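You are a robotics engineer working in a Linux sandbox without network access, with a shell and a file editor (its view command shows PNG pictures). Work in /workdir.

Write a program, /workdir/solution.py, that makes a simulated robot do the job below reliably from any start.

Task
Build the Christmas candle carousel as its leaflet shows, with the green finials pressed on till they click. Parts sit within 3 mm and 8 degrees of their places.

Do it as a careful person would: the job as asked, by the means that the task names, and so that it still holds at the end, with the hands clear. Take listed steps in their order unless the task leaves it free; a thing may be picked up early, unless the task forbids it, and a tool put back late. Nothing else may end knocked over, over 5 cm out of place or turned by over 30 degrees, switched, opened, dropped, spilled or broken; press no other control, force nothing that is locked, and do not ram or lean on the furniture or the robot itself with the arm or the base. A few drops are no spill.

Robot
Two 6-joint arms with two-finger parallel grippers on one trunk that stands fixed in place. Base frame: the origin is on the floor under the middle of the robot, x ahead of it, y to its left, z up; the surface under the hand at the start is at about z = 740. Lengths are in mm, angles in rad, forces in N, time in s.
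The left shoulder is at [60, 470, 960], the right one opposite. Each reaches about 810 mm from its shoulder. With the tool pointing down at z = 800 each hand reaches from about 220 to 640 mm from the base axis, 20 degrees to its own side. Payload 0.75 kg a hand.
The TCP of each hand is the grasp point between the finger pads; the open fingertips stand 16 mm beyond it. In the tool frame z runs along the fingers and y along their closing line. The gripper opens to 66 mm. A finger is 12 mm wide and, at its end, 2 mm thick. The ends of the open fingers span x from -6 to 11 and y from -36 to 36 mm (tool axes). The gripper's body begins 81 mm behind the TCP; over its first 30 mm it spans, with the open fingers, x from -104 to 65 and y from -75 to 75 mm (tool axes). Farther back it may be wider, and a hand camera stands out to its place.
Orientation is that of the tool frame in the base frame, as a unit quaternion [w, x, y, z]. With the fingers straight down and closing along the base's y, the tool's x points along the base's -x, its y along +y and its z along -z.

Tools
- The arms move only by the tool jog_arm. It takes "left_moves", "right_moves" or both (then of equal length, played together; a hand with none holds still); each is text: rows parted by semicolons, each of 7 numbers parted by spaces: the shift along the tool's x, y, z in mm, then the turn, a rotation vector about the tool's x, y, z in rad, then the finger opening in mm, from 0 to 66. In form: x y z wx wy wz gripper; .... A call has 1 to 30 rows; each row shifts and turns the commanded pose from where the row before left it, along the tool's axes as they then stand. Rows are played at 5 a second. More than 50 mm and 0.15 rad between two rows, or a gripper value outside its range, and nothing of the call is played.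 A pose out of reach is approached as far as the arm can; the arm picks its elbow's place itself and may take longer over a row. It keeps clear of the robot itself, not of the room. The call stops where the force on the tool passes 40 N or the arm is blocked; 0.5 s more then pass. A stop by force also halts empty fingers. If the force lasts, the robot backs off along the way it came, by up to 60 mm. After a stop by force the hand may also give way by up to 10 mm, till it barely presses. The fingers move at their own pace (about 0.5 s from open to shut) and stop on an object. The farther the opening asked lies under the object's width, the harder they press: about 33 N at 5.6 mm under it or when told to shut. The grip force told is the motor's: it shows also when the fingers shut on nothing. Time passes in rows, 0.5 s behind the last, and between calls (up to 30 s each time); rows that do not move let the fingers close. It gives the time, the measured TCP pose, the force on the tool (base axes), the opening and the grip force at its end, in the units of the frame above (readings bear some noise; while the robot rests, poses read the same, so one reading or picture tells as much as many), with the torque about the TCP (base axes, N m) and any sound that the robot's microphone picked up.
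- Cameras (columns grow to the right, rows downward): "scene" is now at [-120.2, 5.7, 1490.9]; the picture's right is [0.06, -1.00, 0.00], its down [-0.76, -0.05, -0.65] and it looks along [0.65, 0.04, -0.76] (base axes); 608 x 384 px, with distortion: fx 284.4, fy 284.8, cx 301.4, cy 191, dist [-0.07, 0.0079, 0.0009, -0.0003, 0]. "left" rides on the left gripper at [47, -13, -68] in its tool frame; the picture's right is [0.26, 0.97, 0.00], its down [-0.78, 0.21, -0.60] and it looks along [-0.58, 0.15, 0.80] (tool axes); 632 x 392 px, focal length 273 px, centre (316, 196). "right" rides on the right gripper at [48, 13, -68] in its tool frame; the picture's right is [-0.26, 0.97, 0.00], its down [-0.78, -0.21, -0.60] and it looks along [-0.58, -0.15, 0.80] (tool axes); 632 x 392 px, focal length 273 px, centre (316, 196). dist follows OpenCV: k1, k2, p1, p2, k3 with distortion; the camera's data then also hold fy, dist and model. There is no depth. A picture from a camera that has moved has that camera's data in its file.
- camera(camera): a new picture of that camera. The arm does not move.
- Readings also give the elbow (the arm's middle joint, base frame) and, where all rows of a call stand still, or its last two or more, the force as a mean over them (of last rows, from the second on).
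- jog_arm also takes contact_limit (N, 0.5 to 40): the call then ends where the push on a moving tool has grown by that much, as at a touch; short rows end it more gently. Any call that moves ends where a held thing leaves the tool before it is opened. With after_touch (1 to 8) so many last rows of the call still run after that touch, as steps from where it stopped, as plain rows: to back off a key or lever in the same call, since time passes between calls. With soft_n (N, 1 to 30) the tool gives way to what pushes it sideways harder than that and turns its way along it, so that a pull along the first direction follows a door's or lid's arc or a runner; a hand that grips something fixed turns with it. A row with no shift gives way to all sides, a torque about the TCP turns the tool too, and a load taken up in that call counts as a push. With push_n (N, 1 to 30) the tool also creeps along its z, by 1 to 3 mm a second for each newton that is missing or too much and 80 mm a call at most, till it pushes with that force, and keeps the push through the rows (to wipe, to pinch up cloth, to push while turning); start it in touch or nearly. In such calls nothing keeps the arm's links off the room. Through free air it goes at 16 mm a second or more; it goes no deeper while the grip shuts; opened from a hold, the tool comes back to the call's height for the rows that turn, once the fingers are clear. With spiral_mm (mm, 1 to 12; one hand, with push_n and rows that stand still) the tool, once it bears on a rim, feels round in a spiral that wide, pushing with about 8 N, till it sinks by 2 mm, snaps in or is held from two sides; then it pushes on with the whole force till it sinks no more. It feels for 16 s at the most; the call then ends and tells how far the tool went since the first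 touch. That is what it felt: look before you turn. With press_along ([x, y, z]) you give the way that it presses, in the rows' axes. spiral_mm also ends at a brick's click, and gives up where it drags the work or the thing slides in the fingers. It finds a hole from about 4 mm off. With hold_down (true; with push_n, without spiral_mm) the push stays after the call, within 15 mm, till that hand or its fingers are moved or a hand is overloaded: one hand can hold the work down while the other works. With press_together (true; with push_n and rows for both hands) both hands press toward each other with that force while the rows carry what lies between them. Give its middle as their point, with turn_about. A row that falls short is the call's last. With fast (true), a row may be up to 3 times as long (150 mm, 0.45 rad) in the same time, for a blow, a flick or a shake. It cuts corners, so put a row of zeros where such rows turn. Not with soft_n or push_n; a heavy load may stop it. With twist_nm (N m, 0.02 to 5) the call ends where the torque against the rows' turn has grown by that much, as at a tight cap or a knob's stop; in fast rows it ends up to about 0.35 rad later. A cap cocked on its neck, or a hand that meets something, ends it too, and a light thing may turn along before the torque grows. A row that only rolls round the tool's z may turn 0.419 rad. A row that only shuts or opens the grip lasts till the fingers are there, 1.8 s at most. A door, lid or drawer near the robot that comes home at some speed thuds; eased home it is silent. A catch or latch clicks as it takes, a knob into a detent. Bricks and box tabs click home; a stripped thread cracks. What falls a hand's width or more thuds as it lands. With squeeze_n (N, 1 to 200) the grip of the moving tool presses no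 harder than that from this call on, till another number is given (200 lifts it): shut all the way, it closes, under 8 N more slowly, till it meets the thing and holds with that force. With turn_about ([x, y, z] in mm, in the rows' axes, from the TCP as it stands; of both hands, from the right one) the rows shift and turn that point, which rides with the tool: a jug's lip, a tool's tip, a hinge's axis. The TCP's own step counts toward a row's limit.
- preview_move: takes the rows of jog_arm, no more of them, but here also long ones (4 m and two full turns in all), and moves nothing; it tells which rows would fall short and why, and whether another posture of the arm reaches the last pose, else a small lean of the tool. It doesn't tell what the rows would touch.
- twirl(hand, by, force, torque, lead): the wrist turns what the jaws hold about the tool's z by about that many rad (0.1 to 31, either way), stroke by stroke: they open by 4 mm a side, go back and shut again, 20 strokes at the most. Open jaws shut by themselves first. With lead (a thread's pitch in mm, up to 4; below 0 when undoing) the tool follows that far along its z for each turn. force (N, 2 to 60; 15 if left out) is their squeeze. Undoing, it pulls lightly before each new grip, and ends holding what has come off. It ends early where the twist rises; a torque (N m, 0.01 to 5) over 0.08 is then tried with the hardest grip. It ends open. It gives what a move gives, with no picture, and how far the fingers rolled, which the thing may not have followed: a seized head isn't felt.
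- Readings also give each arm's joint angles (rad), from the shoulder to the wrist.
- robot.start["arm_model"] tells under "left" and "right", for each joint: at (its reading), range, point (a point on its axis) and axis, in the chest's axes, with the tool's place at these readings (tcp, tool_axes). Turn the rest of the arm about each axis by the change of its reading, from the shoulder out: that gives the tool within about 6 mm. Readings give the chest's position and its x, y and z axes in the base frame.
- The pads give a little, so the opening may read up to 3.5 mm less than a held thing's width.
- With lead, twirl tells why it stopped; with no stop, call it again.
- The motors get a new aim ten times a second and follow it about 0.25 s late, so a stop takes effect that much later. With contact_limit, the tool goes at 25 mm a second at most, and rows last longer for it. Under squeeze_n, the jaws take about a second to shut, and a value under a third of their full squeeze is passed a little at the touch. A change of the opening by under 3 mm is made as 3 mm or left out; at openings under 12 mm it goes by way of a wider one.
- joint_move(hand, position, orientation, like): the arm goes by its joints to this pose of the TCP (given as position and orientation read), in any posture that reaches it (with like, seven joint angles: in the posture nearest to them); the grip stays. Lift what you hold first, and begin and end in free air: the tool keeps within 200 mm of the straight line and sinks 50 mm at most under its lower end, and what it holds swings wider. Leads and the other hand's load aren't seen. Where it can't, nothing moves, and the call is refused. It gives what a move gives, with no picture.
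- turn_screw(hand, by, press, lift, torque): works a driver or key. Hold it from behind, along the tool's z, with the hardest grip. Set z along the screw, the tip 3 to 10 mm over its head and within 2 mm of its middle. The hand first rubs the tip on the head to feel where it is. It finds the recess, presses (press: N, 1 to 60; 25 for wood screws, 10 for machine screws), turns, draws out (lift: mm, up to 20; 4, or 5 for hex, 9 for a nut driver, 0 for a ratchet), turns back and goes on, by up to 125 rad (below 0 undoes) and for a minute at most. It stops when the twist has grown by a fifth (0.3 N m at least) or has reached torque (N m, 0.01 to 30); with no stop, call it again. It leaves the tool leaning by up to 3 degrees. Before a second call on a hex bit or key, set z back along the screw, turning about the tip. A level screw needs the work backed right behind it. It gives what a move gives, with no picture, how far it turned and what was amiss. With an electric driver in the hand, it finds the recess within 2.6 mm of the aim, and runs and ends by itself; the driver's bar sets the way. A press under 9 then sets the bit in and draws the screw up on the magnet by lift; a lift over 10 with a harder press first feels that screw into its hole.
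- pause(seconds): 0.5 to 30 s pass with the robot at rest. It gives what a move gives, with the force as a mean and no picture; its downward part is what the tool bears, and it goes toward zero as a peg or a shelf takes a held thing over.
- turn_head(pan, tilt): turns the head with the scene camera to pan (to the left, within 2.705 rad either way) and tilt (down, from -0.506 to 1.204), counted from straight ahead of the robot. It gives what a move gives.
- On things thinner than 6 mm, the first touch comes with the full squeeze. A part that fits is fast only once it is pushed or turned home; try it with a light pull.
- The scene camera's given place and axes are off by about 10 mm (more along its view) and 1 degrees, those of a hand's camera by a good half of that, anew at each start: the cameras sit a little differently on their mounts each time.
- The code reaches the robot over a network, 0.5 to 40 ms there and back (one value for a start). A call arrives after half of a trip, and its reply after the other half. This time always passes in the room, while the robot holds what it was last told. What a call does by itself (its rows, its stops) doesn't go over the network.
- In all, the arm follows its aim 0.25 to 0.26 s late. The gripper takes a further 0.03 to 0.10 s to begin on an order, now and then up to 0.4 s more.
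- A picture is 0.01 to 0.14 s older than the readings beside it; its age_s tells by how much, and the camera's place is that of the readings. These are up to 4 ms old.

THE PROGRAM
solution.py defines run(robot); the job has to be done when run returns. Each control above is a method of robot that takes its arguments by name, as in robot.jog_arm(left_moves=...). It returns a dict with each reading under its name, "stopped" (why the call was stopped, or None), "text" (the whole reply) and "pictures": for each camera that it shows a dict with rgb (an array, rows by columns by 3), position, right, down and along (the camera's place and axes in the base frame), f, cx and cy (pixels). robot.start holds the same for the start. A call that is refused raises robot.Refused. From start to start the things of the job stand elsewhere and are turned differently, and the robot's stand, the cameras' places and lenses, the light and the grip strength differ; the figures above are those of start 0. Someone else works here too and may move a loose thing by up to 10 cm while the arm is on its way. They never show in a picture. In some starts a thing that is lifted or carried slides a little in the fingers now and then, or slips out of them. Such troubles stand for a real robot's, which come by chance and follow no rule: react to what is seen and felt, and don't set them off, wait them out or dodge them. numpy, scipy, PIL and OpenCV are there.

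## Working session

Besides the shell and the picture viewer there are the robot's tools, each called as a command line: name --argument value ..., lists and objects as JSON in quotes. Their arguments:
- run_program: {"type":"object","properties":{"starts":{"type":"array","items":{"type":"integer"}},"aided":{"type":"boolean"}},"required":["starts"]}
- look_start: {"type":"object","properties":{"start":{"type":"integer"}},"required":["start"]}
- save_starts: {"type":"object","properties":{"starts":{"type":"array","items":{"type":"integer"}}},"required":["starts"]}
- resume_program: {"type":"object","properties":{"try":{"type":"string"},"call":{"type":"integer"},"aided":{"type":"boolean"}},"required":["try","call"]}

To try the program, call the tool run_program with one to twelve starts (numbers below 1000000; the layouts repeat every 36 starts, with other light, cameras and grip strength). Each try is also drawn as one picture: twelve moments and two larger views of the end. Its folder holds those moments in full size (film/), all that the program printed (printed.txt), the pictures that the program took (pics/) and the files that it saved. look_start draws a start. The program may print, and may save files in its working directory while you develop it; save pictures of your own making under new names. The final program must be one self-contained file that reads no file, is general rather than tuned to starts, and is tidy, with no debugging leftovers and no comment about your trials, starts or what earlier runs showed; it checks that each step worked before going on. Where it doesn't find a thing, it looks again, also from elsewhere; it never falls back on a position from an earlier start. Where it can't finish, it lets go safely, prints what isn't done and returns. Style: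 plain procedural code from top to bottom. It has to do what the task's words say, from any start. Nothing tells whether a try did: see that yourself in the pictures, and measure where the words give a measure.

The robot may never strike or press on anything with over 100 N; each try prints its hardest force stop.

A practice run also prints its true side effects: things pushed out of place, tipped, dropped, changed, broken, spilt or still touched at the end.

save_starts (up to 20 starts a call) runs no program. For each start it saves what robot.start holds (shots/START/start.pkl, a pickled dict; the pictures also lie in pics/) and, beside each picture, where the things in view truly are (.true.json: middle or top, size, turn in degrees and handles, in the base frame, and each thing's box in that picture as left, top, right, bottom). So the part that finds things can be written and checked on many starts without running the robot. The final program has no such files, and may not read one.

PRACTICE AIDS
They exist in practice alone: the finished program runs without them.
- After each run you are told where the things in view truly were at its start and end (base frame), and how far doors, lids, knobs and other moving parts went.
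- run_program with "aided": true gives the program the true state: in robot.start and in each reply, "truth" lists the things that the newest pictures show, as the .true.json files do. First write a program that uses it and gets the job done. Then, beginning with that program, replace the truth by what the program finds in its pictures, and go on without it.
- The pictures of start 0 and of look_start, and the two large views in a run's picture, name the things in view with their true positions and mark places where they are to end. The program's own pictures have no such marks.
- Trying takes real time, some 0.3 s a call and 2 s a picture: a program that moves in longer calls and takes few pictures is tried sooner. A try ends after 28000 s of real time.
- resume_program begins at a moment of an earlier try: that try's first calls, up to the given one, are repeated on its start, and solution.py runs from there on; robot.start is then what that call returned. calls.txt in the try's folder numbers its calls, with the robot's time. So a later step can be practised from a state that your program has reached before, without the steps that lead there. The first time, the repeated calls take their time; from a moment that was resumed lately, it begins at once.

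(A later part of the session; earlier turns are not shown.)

```bash
cd /workdir && cat src/z_main.py
```

```text
# ---------------------------------------------------------------- the job

STEPS = ('platform', 'singer', 'pillar', 'cross', 'finial', 'candle', 'rotor')


def find_base(reach, spins):
    """Looks for the base from above and from the side; returns the views."""
    base = the('base')
    views = [view_of(heart(base), (240, 280, 330, 400), slope, ignored=carousel()) for slope in (1.3, 0.7)]
    if not track(views, base, reach, spins):
        base.pop('goal', None)
        if not (track(views, base, 120, np.arange(-0.7, 0.8, 0.1)) and track(views, base, 12, (-0.1, 0, 0.1))):
            raise Trouble('the base is not to be found')
    return views


def turn_base():
    """Turns the base a little and draws it nearer by a cup, or the hand could not get at the far cup."""
    base = the('base')
    if 'goal' not in base:
        turn = np.clip(wrap(0.47 - heading(base['T'][:3, 0]), np.pi / 2), -0.46, 0.46)
        moves = np.array([(-way * np.cos(a), way * np.sin(a), 0) for way, a in grid((0, 20, 36), np.arange(-0.9, 1, 0.15))])
        passed = base['T'][:3, 3] + [0, 0, 9] + np.multiply.outer((0.3, 0.6, 1), moves)
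        gaps = distances(passed, resting(base)).min(0) - 104.6
        base['goal'] = shift(moves[np.argmin(moves[:, 0] - 8 * np.minimum(gaps, 6) - 0.2 * gaps)]) @ base['T'] @ rz(turn)
    cups = [node(shift([x, y, 18.3]), None, base, kind='cup') for x, y in CUPS]
    for _ in range(4):
        off = between(base['goal'], base['T'])
        dbg('base off', off)
        if length(off[:2]) < 7 and abs(off[5]) < 0.03:
            return
        ways = np.array([length(((base['goal'] - base['T']) @ cup['T'])[:3, 3]) for cup in cups])
        drag(*easiest(cups, -3 * ways / ways.max()), base['goal'] @ inverse(base['T']))
        find_base(45, np.arange(-0.45, 0.2, 0.05))


def note_if_seated(part, seat):
    """Tells whether a part was seen on the seat, and then notes that it belongs to the carousel."""
    part['seated'] = part['sure'] and sits(part, seat)
    if part['seated']:
        hang(part, seat['parent'], world(part))
        part['seat'] = seat
    return part['seated']


def carry(arm, take, put):
    """Takes a part from one place to another. A hold at which this fails is shunned from then on."""
    part = take['place']
    FAILED_HOLDS.append(take['tool'])
    pick(arm, take)
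    FAILED_HOLDS[-1] = put['tool']
    set_down(arm, put)
    if put['place']['gates'] and not part['sure']:
        raise Trouble('the %s does not sit right' % part['kind'])
    FAILED_HOLDS.pop()


def fasten_finials():
    """Presses the finials on their pins, the newest first, till each was heard to click."""
    finials = sorted(in_place('finial'), key=lambda finial: finial['presses'])
    for finial in finials[:1] + finials:
        if clicks() < len(finials):
            finial['presses'] += 1
            press_home(finial)
    if clicks() < len(finials):
        raise Trouble('a finial does not click')


def loose_parts(kind):
    """The parts of a kind that are yet to be set, all of them seen closely."""
    for _ in range(8):
        hunt([kind], heart(the('base')), [])
        doubtful = [part for part in every(kind) if not part['sure']]
        if not doubtful:
            return [part for part in every(kind) if not part['seated']]
        examine(doubtful[0])
    raise Trouble('a %s is not to be seen clearly' % kind)


def hemmed_in_finials():
    """The finials so near the base that the hands could not get at them once the pillars stand."""
    if all(distances(heart(finial), every('base')) > 90 for finial in every('finial')):
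        return []
    finials = loose_parts('finial')
    SURROUNDINGS.append(node(the('base')['T'], make_shape(bulk=posts(SOCKETS, 13, 0, 165) + posts([(0, 0)], 60, 0, 165))))
    hemmed_in = [finial for finial in finials if holds(finial, finial, every('pillar'))['least'].min() > 3]
    SURROUNDINGS.pop()
    return [finial for finial in hemmed_in if distances(heart(finial), every('base')) < 90]


def bring_out(parts):
    """Lifts one of the parts that lie too near something into the open; tells whether it did."""
    chosen = next(filter(None, map(plan_rescue, parts)), None)
    if chosen:
        rescue(*chosen)
    return bool(chosen)


def advance(kind):
    """Makes one move that brings a part of this kind nearer to its seat."""
    if kind == 'pillar' and len(free_seats(kind)) == 2:
        finials = hemmed_in_finials()
        aside = plan_aside(finials, seats('pillar'))
        if aside:
            carry(*aside)
        if aside or bring_out(finials):
            return
    parts, seat = loose_parts(kind), free_seats(kind)[0]
    if any(note_if_seated(part, seat) for part in parts):
        return
    chosen = plan(parts, seat)
    if chosen is None and bring_out(parts):
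        return
    chosen = chosen or next(filter(None, map(plan_clearing, parts)), None)
    if chosen is None:
        for part in parts:
            part['sure'] = False
        raise Trouble('there is no way to set a %s' % kind)
    carry(*chosen)
    note_if_seated(chosen[1]['place'], seat)


def inspect():
    """Looks whether the parts that were set, and are not held fast by now, still sit; tells whether all do."""
    views, seated = find_base(12, (0,)), [part for part in THINGS if part['seated']]
    latest = max((part['kind'] for part in seated), key=STEPS.index, default=None)
    fast = latest == 'finial' and clicks() >= len(in_place('finial'))
    for part in seated:
        dbg('inspect', part['kind'], support(views, part))
        if part['kind'] in (latest, 'candle') and not fast and support(views, part) < 0.3:
            part['sure'] = False
            examine(part)
            note_if_seated(part, part['seat'])
    return all(part['seated'] for part in seated)


def free_hands():
    """Puts down what a hand still holds, notes what it has lost, and draws both hands back."""
    for arm in ARMS:
        part = arm['held']
        if part is not None and arm['width'] < 4:
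            fallen = tool_at(arm, arm['q']) @ part['T']
            hang(part, None, standing_on(part['kind'], fallen, floor_under(fallen[:3, 3])))
            arm['held'] = None
        elif part is not None:
            glide(arm, rise(headroom(part['home'])) @ tool_at(arm, arm['q']), 4.0)
            if the('base')['share'] < 0.5:
                find_base(12, (0,))
            park(other_arm(arm))
            set_down(arm, plan_held(arm, free_seats(part['kind'])[:1] if part['kind'] == undone()[0] else []))
    for arm in ARMS:
        get_clear(arm)
        park(arm)


def undone():
    return [kind for kind in STEPS if len(in_place(kind)) < KINDS[kind]['count']]


def build(robot):
    """Works through the leaflet's steps; after any trouble it frees the hands and looks the work over."""
    troubles, upset = 0, False
    for number in range(100):
        dbg_save('s%d' % number)
        try:
            if upset or not undone():
                free_hands()
                upset = False
                if inspect() and not undone():
                    return free_hands()
            elif undone()[0] == 'platform':
                turn_base()
            if undone():
                advance(undone()[0])
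            fasten_finials()
        except (Trouble, robot.Refused) as trouble:
            dbg('TROUBLE', trouble)
            troubles, upset = troubles + 1, True
            if troubles > 10:
                raise
    raise Trouble('the work does not come to an end')


def give_up(robot):
    """Sets down what the hands hold, where they are if it goes no other way, and draws them back."""
    with suppress(Trouble, robot.Refused):
        free_hands()
    for arm in ARMS:
        with suppress(Trouble, robot.Refused):
            if arm['held'] is not None:
                T = tool_at(arm, arm['q'])
                glide(arm, rise(TABLE_TOP - T[2, 3]) @ T, 5.0, contact_limit=12)
                let_go(arm, arm['width'] + 8, None, tool_at(arm, arm['q']) @ arm['held']['T'])
            park(arm)


def run(robot):
    try:
        try:
            survey(robot)
        except Trouble as refusal:
            dbg('TROUBLE in survey', refusal)
            free_hands()
            survey(robot)
        dbg_save('found')
        build(robot)
    except (Trouble, robot.Refused) as trouble:
        print('Stopped because %s.' % trouble)
        give_up(robot)
    for kind in undone():
        print('Not done: %s, %d of %d in place.' % (kind, len(in_place(kind)), KINDS[kind]['count']))
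    if clicks() < len(in_place('finial')):
        print('Not done: only %d of the finials clicked.' % clicks())
```

```bash
cd /workdir && cat src/j_plan.py
```

```text
# ---------------------------------------------------------------- choosing grasps and ways

def handling(gates, period, sides, banks=(0,)):
    """How a kind of part is handled. The gates are the heights over its seat at which it meets a hole or pin, and
    it fits again after a turn by the period. It is taken by its sides at (height, half width, how far the TCP stays
    short of its axis, least, best and most degrees between fingers and axis, cost), with one finger lower than the
    other by one of the banks."""
    grasps = [(rise(height) @ ry(-np.radians(tilt)) @ rx(bank), short, 2 * radius,
               cost + abs(tilt - best) / 120 + 2 * abs(bank))
              for height, radius, short, least, best, most, cost in sides
              for tilt in np.arange(least, most + 1, 7.5) for bank in banks]
    places, short, widths, costs = map(np.array, zip(*grasps))
    return dict(gates=gates, period=period, widths=widths, costs=costs,
                grasps=places @ POINTING_DOWN @ shift([-PAD_X, 0, 0]) @ rise(-short))


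ANY_TURN, TURNS, BACK_OFF, STAGE_COST = 1e-6, 48, 45.0, 1.5
HANDLING = dict(
    platform=handling([11], 2 * np.pi / 3, [(62, 6.85, 6, 30, 35, 70, 0), (40, 6.85, 6, 37.5, 45, 60, 0.1)]),
    singer=handling([9.4], ANY_TURN, [(18, 8.9, 6, -60, 25, 75, 0), (18, 8.9, 10.5, -120, 25, 150, 0.3),
                                      (8, 9.2, 10.5, 60, 90, 180, 0.8), (46, 5.6, 11, -90, 25, 120, 1.2)]),
    pillar=handling([11], ANY_TURN, [(88, 8.4, 5, -60, 20, 90, 0), (78, 8.3, 11, 45, 60, 120, 0.8)]),
    cross=handling([56.4, 17.5], np.pi / 2, [(16.5, 12.5, 10, -45, 0, 45, 0)]),
    finial=handling([10], ANY_TURN, [(7.5, 8.3, 10, -60, 0, 75, 0), (8, 8.3, 12, -120, 0, 180, 0.3)]),
    candle=handling([12.2], ANY_TURN, [(57, 7, 8, -60, 20, 90, 0), (47, 7, 12, 45, 60, 120, 0.8)]),
    rotor=handling([14.5], np.pi / 4, [(26, 8.9, 10, -45, 0, 45, 0)]),
    cup=handling([], 2 * np.pi, [(8, 10.2, 12, -30, 0, 30, 0)]),
    lump=handling([], ANY_TURN, [(0, half, 11, -45, 0, 45, half / 40) for half in (9, 13, 22)], (-0.3, 0, 0.3)),
    knob=handling([], ANY_TURN, [(30.8, 0, 6, 74, 74, 74, 0), (30.8, 0, 6, -70, -70, -70, 0.2), (23.4, 0, 16, 0, 0, 0, 0.6)]))


def facing(T, like, period):
    """The pose T, turned about its axis by so many periods that it is most like the other."""
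    D = inverse(T) @ like
    a = np.arctan2(D[1, 0] - D[0, 1], D[0, 0] + D[1, 1])
    return T @ rz(a - wrap(a, period))


def seats(kind):
    """Where the parts of a kind belong."""
    base, gates = the('base'), HANDLING[kind]['gates']
    if kind == 'platform':
        leftward = heading(apply(inverse(world(base)), ARMS[0]['shoulder']))
        return [node(rise(38.2) @ rz(leftward - wrap(leftward, np.pi / 6)), None, base, gates=gates)]
    if kind == 'cross':
        return [node(rise(131.6) @ rz(np.pi / 4), None, base, gates=gates)]
    if kind == 'finial':
        return [node(rise(120.3), None, pillar, gates=gates) for pillar in every('pillar')]
    bearer, places, height = dict(singer=('platform', PEGS, 0), pillar=('base', SOCKETS, 20.1),
                                  candle=('base', CUPS, 19.3), rotor=('platform', [(0, 0)], 138.3))[kind]
    return [node(shift([x, y, height]), None, the(bearer), gates=gates) for x, y in places]


def free_seats(kind):
    """The empty seats, the farthest from the rack's side first."""
    taken = [world(part) for part in in_place(kind)]
    free = [seat for seat in seats(kind) if all(length((T - world(seat))[:3, 3]) > 12 for T in taken)]
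    return sorted(free, key=lambda seat: -length(world(seat)[:3, 3] - ARMS[0]['shoulder']))


def offset(part, place):
    """Shift and tilt of a part from a place."""
    return between(facing(world(place), world(part), HANDLING[part['kind']]['period']), world(part))


def sits(part, place):
    """Whether a part is at a place. A finial stands higher till it is pressed home."""
    off = offset(part, place)
    return length(off[:3] * [1, 1, 0.4 if part['kind'] == 'finial' else 1]) < 2.7 and length(off[3:5]) < 0.12


def headroom(place):
    """How far above a place a part is clear of it."""
    return max(place.get('gates', []) + [12]) + 16


def holds(part, place, ignored=()):
    """All ways to hold a part at a place: costs and openings by arm, bend of the wrist, turn and grasp."""
    about, T = HANDLING[part['kind']], world(place)
    for arm in ARMS:
        if arm['held'] is part:
            about = dict(about, grasps=inverse(part['T'])[None], widths=np.array([part['width']]), costs=np.zeros(1))
    if about['period'] == ANY_TURN and lean(T) > 0.2:
        T = T @ rz(heading(T[2]))
    at = T @ rz(around(TURNS))[:, None] @ about['grasps']
    path = np.array([at, at @ rise(-0.3 * BACK_OFF), at @ rise(-BACK_OFF),
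                     rise(0.4 * headroom(place)) @ at, rise(headroom(place)) @ at])
    if place is part and lean(T) > 0.2:
        path = rise(np.clip(sunk(part), -1, 5)) @ path
    things = obstacles(part, *ignored)
    tried = sum(1.5 * np.exp(-(((at - failed) * [2, 2, 2, 0.05]) ** 2).sum((2, 3))) for failed in FAILED_HOLDS)
    costs, openings = np.full((2, 2, 2) + at.shape[:2], np.inf)
    for a, b in np.ndindex(2, 2):
        q = joints_for(ARMS[a], path, 1 - 2 * b)
        cost = strain(ARMS[a], q).max(0) + about['costs'] + tried + 0.3 * b
        turn, grasp = np.nonzero((cost < 6) & (np.abs(q - q[0]).max((0, 3)) < 0.7) & (at[..., 2, 2] < -0.05))
        for gap in (2.5, 4.5, 8) if len(turn) else ():
            width = about['widths'][grasp] + 2 * gap
            clear = room(ARMS[a], q[0, turn, grasp], width, things)
            few = clear > 0.6
            clear[few] = np.minimum(clear[few], room(ARMS[a], q[1:, turn[few], grasp[few]], width[few], things).min(0))
            total = np.where(clear > 0.6, cost[turn, grasp] + 2.5 / np.maximum(clear, 0.6) + 2 / gap - 0.5, np.inf)
            better = total < costs[a, b, turn, grasp]
            costs[a, b, turn[better], grasp[better]] = total[better]
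            openings[a, b, turn[better], grasp[better]] = width[better]
    steps = max(round(about['period'] / (2 * np.pi) * TURNS), 1)
    alike = costs.reshape(2, -1, steps, len(about['grasps']))
    return dict(part=part, place=place, tools=at, widths=about['widths'], openings=openings, alike=alike,
                least=alike.min(1))


def best_hold(table, a, step, grasp):
    """The best of the holds for this arm and grasp that have the part turned by this step within its period."""
    b, turn = divmod(table['alike'][a, :, step, grasp].argmin() * table['least'].shape[1] + step, TURNS)
    dbg('hold', table['part']['kind'], ARMS[a]['name'], 'at', world(table['place'])[:3, 3].round(), 'lean %.0f' % np.degrees(lean(world(table['place']))), 'grasp', grasp, 'alpha %.0f' % np.degrees(angle(-table['tools'][turn, grasp][:3, 2], world(table['place'])[:3, 2])), 'bent', 1 - 2 * b, 'open', table['openings'][a, b, turn, grasp], 'cost', table['least'][a, step, grasp])
    return dict(place=table['place'], tool=table['tools'][turn, grasp], bent=1 - 2 * b,
                width=table['widths'][grasp], opening=table['openings'][a, b, turn, grasp])


def carry_between(start, end):
    """The best way to take a part from one place to another: the arm, and a hold for each end."""
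    choice = np.unravel_index((start['least'] + end['least']).argmin(), start['least'].shape)
    return ARMS[choice[0]], best_hold(start, *choice), best_hold(end, *choice)


def easiest(handles, extra=0, ignored=()):
    """The arm and the hold that take one of these handles most easily, each with its extra cost."""
    tables = [holds(handle, handle, ignored) for handle in handles]
    costs = np.array([table['least'].min() for table in tables]) + extra
    if np.isinf(costs.min()):
        raise Trouble('there is no room for the hand')
    return carry_between(*[tables[costs.argmin()]] * 2)[:2]


def open_places(part):
    """Places on the table, the rack and the board that have room all round."""
    corners = np.concatenate([apply(world(the(flat)), SHAPES[flat]['lines'][:, :3]) for flat in ('rack', 'board')])
    edges = ConvexHull(corners[:, :2]).equations
    places = grid(range(280, 600, 12), range(-300, 520, 12), [0])
    places = places[(places[:, :2] @ edges[:, :2].T + edges[:, 2]).max(1) < -15]
    places[:, 2] = floor_under(places)
    even = (floor_under(places[:, None] + np.c_[ring(32, 12), np.zeros(12)]) == places[:, 2:]).all(1)
    places = places[even & (distances(places, every('base')) > 40)]
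    free = distances(places + [0, 0, 10], resting(part, *flat_things()) + SURROUNDINGS[1:], 110)
    merit = np.where(free > 45, free - 0.12 * length(places - heart(the('base'))), -np.inf)
    found = []
    while np.isfinite(merit.max(initial=-np.inf)) and len(found) < 6:
        found.append(places[merit.argmax()])
        merit[length(places - found[-1]) < 85] = -np.inf
    return found


def stages(part):
    """Places where a part can be put down for a new grasp or for the other hand."""
    kind = part['kind']
    if kind == 'platform':
        return [part['home']] if 'home' in part else []
    if kind == 'pillar' or kind == 'candle' and not free_seats('finial'):
        cups = [dict(cup, T=cup['T'] @ rise(1.2 * (kind == 'pillar')), gates=HANDLING[kind]['gates'])
                for cup in seats('candle')]
        return [cup for cup in cups if distances(apply(world(cup), [0, 0, 35]), resting(part)) > 8]
    lying = [rz(a) @ ry(KINDS[kind]['tilts'][1]) for a in around(4)] if kind in ('singer', 'finial') else []
    return [node(standing_on(kind, shift(place) @ stance, place[2]), gates=[])
            for place in open_places(part) for stance in [np.eye(4)] + lying]


def link_costs(starts, ends):
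    return np.array([[(start['least'] + end['least']).min() for end in ends] for start in starts])


def stage_holds(part, away_from, by):
    """The holds at all stages for a part that are this far from those things."""
    taken = np.array([world(thing)[:3, 3] for thing in away_from])
    return [holds(make_thing(part['kind'], None), place) for place in stages(part)
            if length(taken - world(place)[:3, 3]).min() > by]


def plan(parts, seat):
    """The next carry on the best way of one of the parts to the seat, or None if there is no way. Near parts go
    first, since they may be in the hand's way later."""
    starts, goals, stops = [holds(part, part) for part in parts], [holds(part, seat) for part in parts], []
    total = np.diag(link_costs(starts, goals))[:, None]
    if total.min() > 2 * STAGE_COST:
        stops = stage_holds(min(starts, key=lambda start: start['least'].min())['part'], parts, 45)
    if stops:
        onward, rest = link_costs(stops, stops) + STAGE_COST, link_costs(goals, stops) + STAGE_COST
        for _ in range(2):
            rest = np.minimum(rest, (rest[:, None] + onward).min(2))
        total = np.c_[total, link_costs(starts, stops) + rest]
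    total = total + [[0.002 * length(heart(part) - world(seat)[:3, 3])] for part in parts]
    first, second = np.unravel_index(total.argmin(), total.shape)
    dbg('plan', parts[0]['kind'], 'total', total.min(1), 'direct', total[:, 0], 'pick', np.array([s['least'].min() for s in starts]), 'seat', goals[first]['least'].min((1, 2)))
    return carry_between(starts[first], [goals[first], *stops][second]) if np.isfinite(total.min()) else None


def plan_aside(parts, away_from):
    """The easiest carry of one of the parts to a stage away from those things, or None."""
    starts = [holds(part, part) for part in parts]
    pairs = [(start, end) for start in starts for end in stage_holds(start['part'], away_from, 100)]
    costs = [link_costs([start], [end]).min() + lean(world(end['place'])) for start, end in pairs]
    return carry_between(*pairs[np.argmin(costs)]) if np.isfinite(min(costs, default=np.inf)) else None


def lumps(part):
    """Handles by which a small or lying part can be lifted in any posture: round its middle and round its top."""
    if part['kind'] not in ('singer', 'finial') and lean(world(part)) < 0.4:
        return []
    T = rise(np.clip(sunk(part), -1, 5)) @ world(part)
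    middle, balls = apply(T, part['shape']['middle']), apply(T, balls_of(part['shape'])[:, :3])
    places = [middle] + [top for top in [balls[balls[:, 2].argmax()]] if top[2] > middle[2] + 3]
    return [node(inverse(world(part)) @ shift(place + [x, y, 0]), None, part, kind='lump', awry=np.hypot(x, y) / 6)
            for place in places for x, y in np.r_[[(0, 0)], ring(4, 4)]]


def plan_rescue(part):
    """A carry that lifts a part, which cannot be taken in a proper way, by a lump into the open, or None."""
    starts = [holds(lump, lump) for lump in lumps(part)] if holds(part, part)['least'].min() > 3 else []
    start = min(starts, key=lambda start: start['least'].min() + start['part']['awry'], default=None)
    if start is None or np.isinf(start['least'].min()):
        return None
    height = world(start['part'])[2, 3] - floor_under(heart(part))
    ends = [holds(start['part'], node(shift(place + [0, 0, height + 1]))) for place in open_places(part)]
    costs = link_costs([start], ends)[0]
    dbg('rescue', part['kind'], heart(part).round(), costs)
    return carry_between(start, ends[costs.argmin()]) if np.isfinite(costs.min(initial=np.inf)) else None


def access(part, gone):
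    """The cost of getting hold of a part if these things were gone."""
    cost = holds(part, part, gone)['least'].min()
    return cost if cost < 5 else min([cost] + [holds(lump, lump, gone)['least'].min() + 4 for lump in lumps(part)])


def plan_clearing(part):
    """A carry that takes a loose neighbour out of the way to a part, or None if that is of no use."""
    near = [other for other in resting(part) if other['kind'] in ('pillar', 'candle', 'singer', 'finial')
            and not other['seated'] and length((heart(other) - heart(part))[:2]) < 160]
    cost = access(part, near)
    for other in sorted(near, key=lambda other: -length((heart(other) - heart(part))[:2])):
        fewer = [thing for thing in near if thing is not other]
        cost_then = cost if np.isinf(cost) else access(part, fewer)
        if cost_then <= cost + 2:
            near, cost = fewer, cost_then
    dbg('clearing', [(other['kind'], heart(other).round()) for other in near])
    return plan_aside(near, [part])


def plan_held(arm, seat):
    """A hold that puts the held part on a stage, or else just above one or on the seat."""
    a, part = int(arm is ARMS[1]), arm['held']
    flat = [place for place in stages(part) if not place['gates']]
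    for places in (stages(part), [dict(place, T=rise(4) @ place['T']) for place in flat], seat,
                   [dict(place, T=rise(15) @ place['T']) for place in flat], [part['home']]):
        tables = [holds(part, place) for place in places]
        costs = [table['least'][a, 0, 0] for table in tables]
        if np.isfinite(min(costs, default=np.inf)):
            return best_hold(tables[np.argmin(costs)], a, 0, 0)
    raise Trouble('there is no place for the %s' % part['kind'])
```

```bash
cd /workdir && cat src/k_skills.py src/f_move.py
```

```text
# ---------------------------------------------------------------- taking and setting parts

def approach(arm, hold):
    """Brings the open fingers round the part, checking on the way that it is where it was seen."""
    part, views = hold['place'], []
    period, seen = HANDLING[part['kind']]['period'], world(part)
    watched = part if among(part, THINGS) else part['parent']
    park(other_arm(arm))
    grip(arm, hold['opening'])
    travel(arm, joints_for(arm, hold['tool'] @ rise(-BACK_OFF), hold['bent']))
    watched['sure'] = False
    for short in (20, 0):
        jog(arm, np.zeros((1, 6)))
        views.append(look(arm))
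        fit(views, [watched], [loosely(watched, 1.2, 0.8, 0.02, 0.02)], backdrop(), (8, 5, 3, 2))
        pose = facing(world(part), seen, period)
        dbg('approach', part['kind'], support(views[-1:], watched), between(seen, pose))
        dbg_draw('approach', views[-1:], [watched])
        if support(views[-1:], watched) < 0.3 or length((pose - seen)[:3, 3]) > 4:
            back_off(arm, 25 - short)
            raise Trouble('the %s is not where it was' % part['kind'])
        miss = settle(arm, pose @ inverse(seen) @ hold['tool'] @ rise(-short), 4.0)
    if miss > 3.5:
        back_off(arm)
        raise Trouble('the fingers did not get round the %s' % part['kind'])


def back_off(arm, by=BACK_OFF):
    glide(arm, tool_at(arm, arm['q']) @ rise(-by))


def check_grip(arm):
    part = arm['held']
    if arm['width'] < 4 or arm['width'] > part['width'] + 5:
        raise Trouble('the %s is not in the fingers' % part['kind'])


def pick(arm, hold):
    part = hold['place']
    approach(arm, hold)
    grip(arm, 0)
    part.setdefault('home', node(world(part), gates=HANDLING[part['kind']]['gates']))
    hang(part, node(tool_at(arm, arm['q'])), world(part))
    arm['held'] = part
    part.update(seated=False, width=hold['width'])
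    dbg('gripped', arm['width'], hold['width'], part['T'][:3, 3])
    check_grip(arm)
    glide(arm, rise(headroom(part)) @ tool_at(arm, arm['q']), 5.0)
    check_grip(arm)


def drag(arm, hold, motion):
    """Grips a thing and slides it over what it rests on."""
    approach(arm, hold)
    grip(arm, 0)
    aim = goal = motion @ tool_at(arm, arm['q'])
    for _ in range(3):
        glide(arm, aim, 4.0)
        miss = between(tool_at(arm, arm['q']), goal)
        dbg('  drag miss', miss, arm['width'])
        aim = shift(np.clip(0.6 * goal[:3, :3] @ miss[:3], -3, 3) * [1, 1, 0]) @ aim
    thing = hold['place']['parent']
    hang(thing, None, motion @ world(thing))
    grip(arm, hold['opening'])
    back_off(arm)


def rescue(arm, take, put):
    """Lifts a part by a lump, however it then lies in the fingers, and lays it down elsewhere."""
    part = take['place']['parent']
    FAILED_HOLDS.append(take['tool'])
    pick(arm, dict(take, place=part, width=take['opening']))
    travel(arm, joints_for(arm, rise(headroom(put['place'])) @ put['tool'], put['bent']))
    settle(arm, put['tool'], 4.0)
    check_grip(arm)
    let_go(arm, take['opening'], None, put['tool'] @ part['T'])


def post_watcher(arm, hold):
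    """Sends the other hand to watch the place from the side; tells whether there was room for it."""
    at, place = hold['tool'], hold['place']
    stops = joints_for(arm, np.array([at, at @ rise(-BACK_OFF), rise(headroom(place) + 20) @ at]), hold['bent'])
    others = [bulk for q in stops for bulk in arm_bulk(arm, q)]
    middle = apply(world(place), arm['held']['shape']['middle'])
    nearest = 110 + arm['held']['shape']['reach']
    past_finger = 0.9 * (arm['held']['kind'] == 'finial')
    sideways = heading(at[:3, 1]) + grid((0, np.pi), (-past_finger, past_finger)).sum(1)
    try:
        travel(other_arm(arm), viewpoint(other_arm(arm), middle, nearest + np.array([0, 35, 70, 110, 160]), 0.5, sideways,
                                         others, [place['parent']], apply(world(place), [(0, 0, 12), (0, 0, 30)])))
    except Trouble:
        return False
    grip(other_arm(arm), 66)
    return True


def carousel():
    return [thing for thing in THINGS if among(the('base'), lineage(thing))]


def in_hand(part):
    """A held part with the spread of its pose, as fit wants it: it turns most easily between the pads."""
    back = part['T'][:3, :3].T
    axes = np.block([[back, back @ np.cross(np.eye(3), part['T'][:3, 3] - [PAD_X, 0, 10]).T], [0 * back, back]])
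    return part, axes @ np.diag(np.square([2, 1, 2, 0.03, 0.08, 0.03])) @ axes.T


def find_in_hand(views, part):
    """Finds how a part lies in the fingers after it has slid."""
    start, pads = part['T'], shift([PAD_X, 0, 10])
    trials = [(support(views, part) + 0.05, start)]
    for x, z, a in grid((-6, 0, 6), (-6, 0, 6), np.arange(-0.6, 0.7, 0.2)):
        part['T'] = pads @ ry(a) @ inverse(pads) @ shift([x, 0, z]) @ start
        fit(views, [part], [in_hand(part)], backdrop() + [part['parent']], (9, 6, 3, 2))
        trials.append((support(views, part) - 0.008 * length((part['T'] - start)[:3, 3]), part['T']))
    part['T'] = max(trials, key=lambda trial: trial[0])[1]
    dbg('in hand', trials[0][0], max(t[0] for t in trials[1:]), between(start, part['T']))


def measure(arms, part, place):
    """Fits the part and the place where it is to go to new pictures from these arms, the working one first."""
    views = [look(arm) for arm in arms]
    tools, held = [view['parent'] for view in views], arms[0]['held'] is part
    others = [thing for thing in carousel() if thing is not part]
    for thing in others:
        if thing['seated']:
            home = facing(world(thing['seat']), world(thing), ANY_TURN)
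            thing['T'] = thing['T'] @ twist(0.5 * between(world(thing), home))
    first = part['T']
    for attempt in range(4):
        before = part['T']
        free = [(tool, TOOL_DOUBT) for tool in tools] + [loosely(the('base'), 2, 0.1, 0.001, 0.02)]
        free += [loosely(thing, 0.6, 0.4, 0.006, 0.1) for thing in others if thing['kind'] in ('platform', 'pillar', 'cross')]
        free += [in_hand(part) if held else loosely(part, 2, 2, 0.04, 0.1)]
        fit(views, [part, tools[0]] + others, free, backdrop(), (9, 6, 4, 3, 2))
        if held and attempt == 0 and part['share'] < 0.6:
            find_in_hand(views, part)
        if length((part['T'] - before)[:3, 3]) < 1.2:
            break
    if place['parent'] is not None and max(thing['share'] for thing in every('base') + in_place('cross')) < 0.5:
        raise Trouble('the base is not where it was')
    arms[0]['trim'] = tools[0]['T'] @ inverse(tool_at(arms[0], arms[0]['q'])) @ arms[0]['trim']
    dbg('measure', part['kind'], attempt, part['share'], 'base', the('base')['share'], 'shift', between(first, part['T']), 'off', offset(part, place), 'F', arms[0]['force'])
    dbg_draw('measure', views, [part] + carousel())
    return views


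def feel_way(arm, seated, start, gate, radius):
    """Lowers the tool through a gate, circling where the part first touches so that it does not stick on the rim."""
    heights = np.linspace(start, max(gate - 8, 1), 28 if radius else 8)
    circling = ring(radius, 7)[np.arange(len(heights)) % 7] * np.clip(2 - np.abs(heights - gate + 3.5) / 2, 0, 1)[:, None]
    follow(arm, joints_for(arm, shift(np.c_[circling, heights]) @ seated, wrist_bent(arm, arm['q'])))


def feed(arms, part, place):
    """Lowers the held part onto its place, lining it up before each gate."""
    arm, jams = arms[0], 0
    for _ in range(8 + 10 * len(place['gates'])):
        check_grip(arm)
        measure(arms, part, place)
        goal = facing(world(place), world(part), HANDLING[part['kind']]['period'])
        seated = goal @ inverse(part['T'])
        aside, height = length((world(part) - goal)[:2, 3]), (world(part) - goal)[2, 3]
        gate = max([gate for gate in place['gates'] if height > gate - 2.5 or aside > 4], default=0)
        if not gate and (place['gates'] or height < 11):
            glide(arm, rise(-1) @ seated, 2.5)
            dbg('down', (tool_at(arm, arm['q']) - seated)[:3, 3], arm['force'])
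            return goal
        if height < gate + 1:
            jams += 1
            glide(arm, rise(gate + 4 - height) @ tool_at(arm, arm['q']), 3.0)
            glide(arm, rise(gate + 8) @ seated, 3.0)
        elif height > gate + 11 or aside > 2.5:
            glide(arm, rise(gate + 5.5) @ seated, 3.0)
        else:
            feel_way(arm, seated, height - 0.5, gate, min(1.2 * jams, 2))
    raise Trouble('the %s does not go in' % part['kind'])


def set_down(arm, hold):
    """Carries the held part to its place and feeds it in, and looks whether it rests there."""
    part, place = arm['held'], hold['place']
    travel(arm, joints_for(arm, rise(headroom(place)) @ hold['tool'], hold['bent']))
    arms = [arm] + [other_arm(arm)] * post_watcher(arm, hold)
    let_go(arm, hold['opening'], place['parent'], feed(arms, part, place))
    views = measure(arms, part, place)
    part['sure'] = support(views, part) > 0.3 and sits(part, place)
    dbg('RESULT', part['kind'], part['sure'], support(views, part), offset(part, place))
    park(other_arm(arm))


def let_go(arm, opening, parent, T):
    hang(arm['held'], parent, T)
    arm['held'] = None
    grip(arm, opening)
    back_off(arm)


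def clicks():
    """How many catches were heard to take and not to let go again."""
    return SOUNDS.count('snap') + SOUNDS.count('click') - SOUNDS.count('pop')


def press(arm, T, point):
    """Pushes straight down with a point of the tool at T, ever harder, till it clicks. Each joint is sent as far
    beyond its place as it gives under the push, so that the hand does not wander off sideways."""
    aim, bent, before = T, wrist_bent(arm, arm['q']), clicks()
    for push in range(0, 34, 3):
        q = joints_for(arm, aim, bent)
        arms = -levers(arm, q, point)[:, 2]
        sag, friction = play_of(arm, q)
        steer(arm, [q + sag + push * arms * GIVE + friction * np.clip(arms / 50, -1, 1)])
        drift = apply(tool_at(arm, arm['q']), point) - apply(T, point)
        dbg('  press', push, drift, arm['force'], between(T, tool_at(arm, arm['q']))[3:] * 1e3)
        aim = shift(-drift * [0.6, 0.6, 0]) @ aim
        if clicks() > before or arm['command'] is None or length(drift) > 9:
            break


def press_home(finial):
    """Lays the fingers on the top of a finial that stands on its pin, and presses it home."""
    knob = node(rise(120.3), None, finial['parent'], kind='knob')
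    arm, hold = easiest([knob], 0, [finial])
    FAILED_HOLDS.append(hold['tool'])
    park(other_arm(arm))
    grip(arm, 4)
    travel(arm, joints_for(arm, rise(headroom(knob)) @ hold['tool'], hold['bent']))
    settle(arm, rise(6) @ hold['tool'], 4.0)
    press(arm, hold['tool'], apply(inverse(hold['tool']) @ world(knob), [0, 0, 24]))
    glide(arm, rise(headroom(knob)) @ hold['tool'], 4.0)
# ---------------------------------------------------------------- moving the arms

def hear(reply):
    """Notes the readings of a reply. The position reads finer than the joints, so it corrects them."""
    for arm in ARMS:
        name, mirror = arm['name'], -arm['side']
        q = np.array(reply[name + '_joint angles'])[[0, 1, 3, 4, 5, 6]] * [mirror, 1, 1, mirror, 1, mirror]
        q += (reply[name + '_position'] - links(arm, q)[3][:3, 3]) @ np.linalg.pinv(levers(arm, q))
        arm.update(q=q, width=reply[name + '_gripper_width'], force=np.array(reply[name + '_contact_force']))
    SOUNDS.extend((reply.get('heard') or '').replace(',', ' ').split())
    dbg(reply.get('heard') and ('HEARD', reply['heard']) or None)
    return reply


def joint_move(arm, command):
    """Sends the joints to a command; tells whether the robot took it."""
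    T, mirror = links(arm, command)[3], -arm['side']
    try:
        reply = hear(arm['robot'].joint_move(
            hand=arm['name'], position=T[:3, 3].tolist(),
            orientation=np.roll(Rotation.from_matrix(T[:3, :3]).as_quat(), 1).tolist(),
            like=np.insert(command * [mirror, 1, 1, mirror, 1, mirror], 2, 0).tolist()))
    except arm['robot'].Refused as refusal:
        dbg('REFUSED', arm['name'], refusal, command)
        return False
    arm['command'] = command
    if reply['stopped'] or length(between(T, links(arm, arm['q'])[3]) * [1, 1, 1, 400, 400, 400]) > 90:
        dbg('JM STOPPED', reply['stopped'], arm['q'] - command)
        arm['command'] = None
        raise Trouble('the %s arm was stopped on its way' % arm['name'])
    return True


def jog(arm, rows, **options):
    text = ';'.join(' '.join('%.5f' % value for value in (*row, arm['opening'])) for row in rows)
    reply = hear(arm['robot'].jog_arm(**{arm['name'] + '_moves': text}, **options))
    if reply['stopped'] or 'out of reach' in reply['text']:
        dbg('JOG', arm['name'], reply['stopped'], reply['text'][:300])
        arm['command'] = None
    return reply


def grip(arm, opening):
    arm['opening'] = float(opening)
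    return jog(arm, np.zeros((2, 6)))


def steer(arm, commands, **options):
    """Leads the joints' command from where it is through these. Returns the last reply."""
    poses = links(arm, [arm['command'], *commands])[3]
    rows = []
    for start, end in zip(poses, poses[1:]):
        step = between(start, end)
        count = int(max(length(step[:3]) / 49, length(step[3:]) / 0.148)) + 1
        rows += [between(twist(step * k / count), twist(step * (k + 1) / count)) for k in range(count)]
    arm['command'] = commands[-1]
    for first in range(0, len(rows), 30):
        reply = jog(arm, rows[first:first + 30], **options)
        if arm['command'] is None:
            break
    return reply


def follow(arm, path, **options):
    """Leads the joints through the readings on a path, allowing for sag and friction. Returns the last reply."""
    if arm['command'] is None and not joint_move(arm, arm['q'] + play_of(arm, arm['q'])[0]):
        arm['command'] = arm['q']
    commands, last = [arm['command']], arm['q']
    for q in path:
        sag, friction = play_of(arm, q)
        taut = np.clip(commands[-1] - last - sag, -friction, friction)
        moved = np.clip((q - last) / 0.0002, -1, 1)
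        commands.append(q + sag + moved * friction + (1 - np.abs(moved)) * taut)
        last = q
    return steer(arm, commands[1:], **options)


def glide(arm, T, pace=8.0, **options):
    """Moves the tool straight to T, by so many mm a row."""
    start = tool_at(arm, arm['q'])
    step = between(start, T)
    count = int(max(length(step[:3]), 150 * length(step[3:])) / pace) + 2
    shares = np.arange(1, count + 1) / count
    poses = np.array([start @ twist(step * share) for share in 1.5 * shares - 0.5 * shares ** 2])
    path = joints_for(arm, poses, wrist_bent(arm, arm['q']))
    if np.abs(np.diff(np.r_[[arm['q']], path], axis=0)).max() > 0.6:
        raise Trouble('the wrist cannot follow')
    return follow(arm, path, **options)


def settle(arm, T, pace):
    """Glides to T and aims beyond it while the tool falls short; returns by how much it misses in the end."""
    aim = T
    for _ in range(3):
        glide(arm, aim, pace)
        miss = (T - tool_at(arm, arm['q']))[:3, 3]
        dbg('  settle', miss)
        if arm['command'] is None or length(miss * [1, 1, 0.5]) < 1.1:
            break
        aim = shift(np.clip(0.4 * miss, -1, 1)) @ aim
    return length(miss)


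def detours(arm, q):
    """Joint readings that have the hand ever farther up and away from where it is at q."""
    T, raising = tool_at(arm, q), np.array([0, -1, 0.25, 0, 0, 0])
    homeward = shift(70 * unit((arm['shoulder'] - T[:3, 3]) * [1, 1, 0]))
    moved = joints_for(arm, np.array([rise(60) @ T, rise(130) @ T, rise(40) @ T @ rise(-80), T @ rise(-90),
                                      homeward @ rise(30) @ T]), wrist_bent(arm, q))
    folded = np.r_[q[0], PARKED[1:3], q[3:]]
    found = np.array([q + 0.15 * raising, *moved[:2], q + 0.35 * raising, *moved[2:], q + 0.6 * raising, folded])
    return [q] + list(np.clip(found, LOWEST + 0.1, HIGHEST - 0.1))


def freedom(trip, stops):
    """The least room on the way through the stops, as a share of what is needed: less near the trip's ends, and more
    between the stops, where the arm sways."""
    arm = trip['arm']
    passed = np.concatenate([np.linspace(a, b, int(np.abs((b - a) * [3, 3, 2, 1, 1, 0.6]).max() / 0.04) + 2)[1:]
                             for a, b in zip(stops, stops[1:])])
    away = np.abs(passed[:, None] - [*trip['ends'], *stops]) @ SWEEP
    needed = np.clip(away[:, :2] / 8, trip['wanted'], 12).min(1)
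    sway = np.clip(away.min(1, keepdims=True) / 80 - 0.5, 0, 1.5)
    return (room(arm, passed, arm['width'], trip['things'], arm['held'], 14, sway) / needed).min()


def explore(trip, least):
    """Grows a tree of ways with this much freedom from each end of a trip; returns the stops on a way through both,
    or None if they do not meet."""
    chance = np.random.default_rng(len(FAILED_HOLDS))
    trees = [[[q]] for q in trip['ends']]
    for number in range(900):
        own, other = trees[number % 2], trees[1 - number % 2]
        way = own[int(len(own) * chance.random() ** 0.7)]
        q = np.clip(way[-1] + chance.normal(size=6) * chance.choice((8, 20, 50)) / SWEEP, LOWEST + 0.1, HIGHEST - 0.1)
        if q[2] > 0.4 and freedom(trip, [way[-1], q]) > least:
            own.append(way + [q])
            onward = min(other, key=lambda way: np.abs(way[-1] - q) @ SWEEP)
            if freedom(trip, [q, onward[-1]]) > least:
                stops = (own[-1] + onward[::-1])[::1 - 2 * (number % 2)]
                for k in reversed(range(1, len(stops) - 1)):
                    if freedom(trip, [stops[k - 1], stops[k + 1]]) > least:
                        del stops[k]
                return stops
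    return None


def route(arm, goal, least_detour=0):
    """Joint readings to pass on a free way to the goal, or None if there is none."""
    things, ends = obstacles() + arm_bulk(other_arm(arm)), np.array([arm['q'], goal])
    trip = dict(arm=arm, things=things, ends=ends,
                wanted=np.clip(0.7 * room(arm, ends, arm['width'], things, arm['held'], 14), 0.5, 10))
    outward, inward = detours(arm, arm['q']), detours(arm, goal)
    best, most = None, 0.3
    for first, second in sorted(grid(*[range(least_detour, len(outward))] * 2).astype(int).tolist(), key=sum):
        stops = [arm['q']] + [outward[first]] * (first > 0) + [inward[second]] * (second > 0) + [goal]
        share = freedom(trip, stops)
        if share > most and min(q[2] for q in stops[1:]) > 0.4:
            best, most = stops, share
        if most >= 1:
            break
    dbg(most < 1 and ('route room', arm['name'], most, trip['wanted']))
    for least in (0.7, 0.4):
        stops = most < least and explore(trip, least)
        if stops:
            dbg('explored', least, len(stops))
            best, most = stops, least
    return best and best[1:]


def swing(arm, q, halvings=5):
    """Turns all joints evenly to q; tells whether they went. What the robot refuses as one joint move goes in rows
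    or in halves."""
    sag, friction = play_of(arm, q)
    if joint_move(arm, q + sag + np.sign(q - arm['q']) * friction):
        return True
    path = np.linspace(arm['q'], q, int(np.abs((q - arm['q']) * [3, 3, 2, 1, 1, 1]).max() / 0.08) + 3)
    if np.isinf(strain(arm, path)).any():
        return halvings and swing(arm, path.mean(0), halvings - 1) and swing(arm, q, halvings - 1)
    follow(arm, path[1:])
    if arm['command'] is None:
        raise Trouble('the %s arm was stopped on its way' % arm['name'])
    return np.abs(arm['q'] - q).max() < 0.05


def travel(arm, goal):
    """Moves the arm through free air to these joint readings."""
    for least_detour in (0, 1, 3, 5):
        stops = route(arm, goal, least_detour)
        if stops and all(swing(arm, q) for q in stops):
            arm['trim'] = np.eye(4)
            if length((tool_at(arm, arm['q']) - tool_at(arm, goal))[:3, 3]) > 9:
                dbg('ARRIVAL', arm['q'] - goal)
                swing(arm, goal)
                dbg('ARRIVAL then', arm['q'] - goal)
            return
    raise Trouble('there is no free way for the %s arm' % arm['name'])


def get_clear(arm):
    """Draws the hand a short way straight out from among the things, if it is that near them."""
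    if room(arm, arm['q'], arm['width'], obstacles(), arm['held']) < 4:
        T, up = tool_at(arm, arm['q']), np.array([0, 0, 1])
        ways = unit([up, -T[:3, 2], up - T[:3, 2], arm['shoulder'] - T[:3, 3]])
        q = joints_for(arm, shift(np.multiply.outer(range(4, 41, 4), ways)) @ T, wrist_bent(arm, arm['q']))
        gaps = room(arm, q, arm['width'], obstacles(), arm['held']) - np.isinf(strain(arm, q, steering=False))
        dbg('get clear', arm['name'], gaps.sum(0))
        glide(arm, shift(40 * ways[gaps.sum(0).argmax()]) @ T, 4.0)


def park(arm):
    """Draws an arm back, and first the other one if that is in its way."""
    if np.abs(arm['q'] - PARKED).max() > 0.1:
        if other_arm(arm)['held'] is None and route(arm, PARKED) is None:
            travel(other_arm(arm), PARKED)
        travel(arm, PARKED)
```

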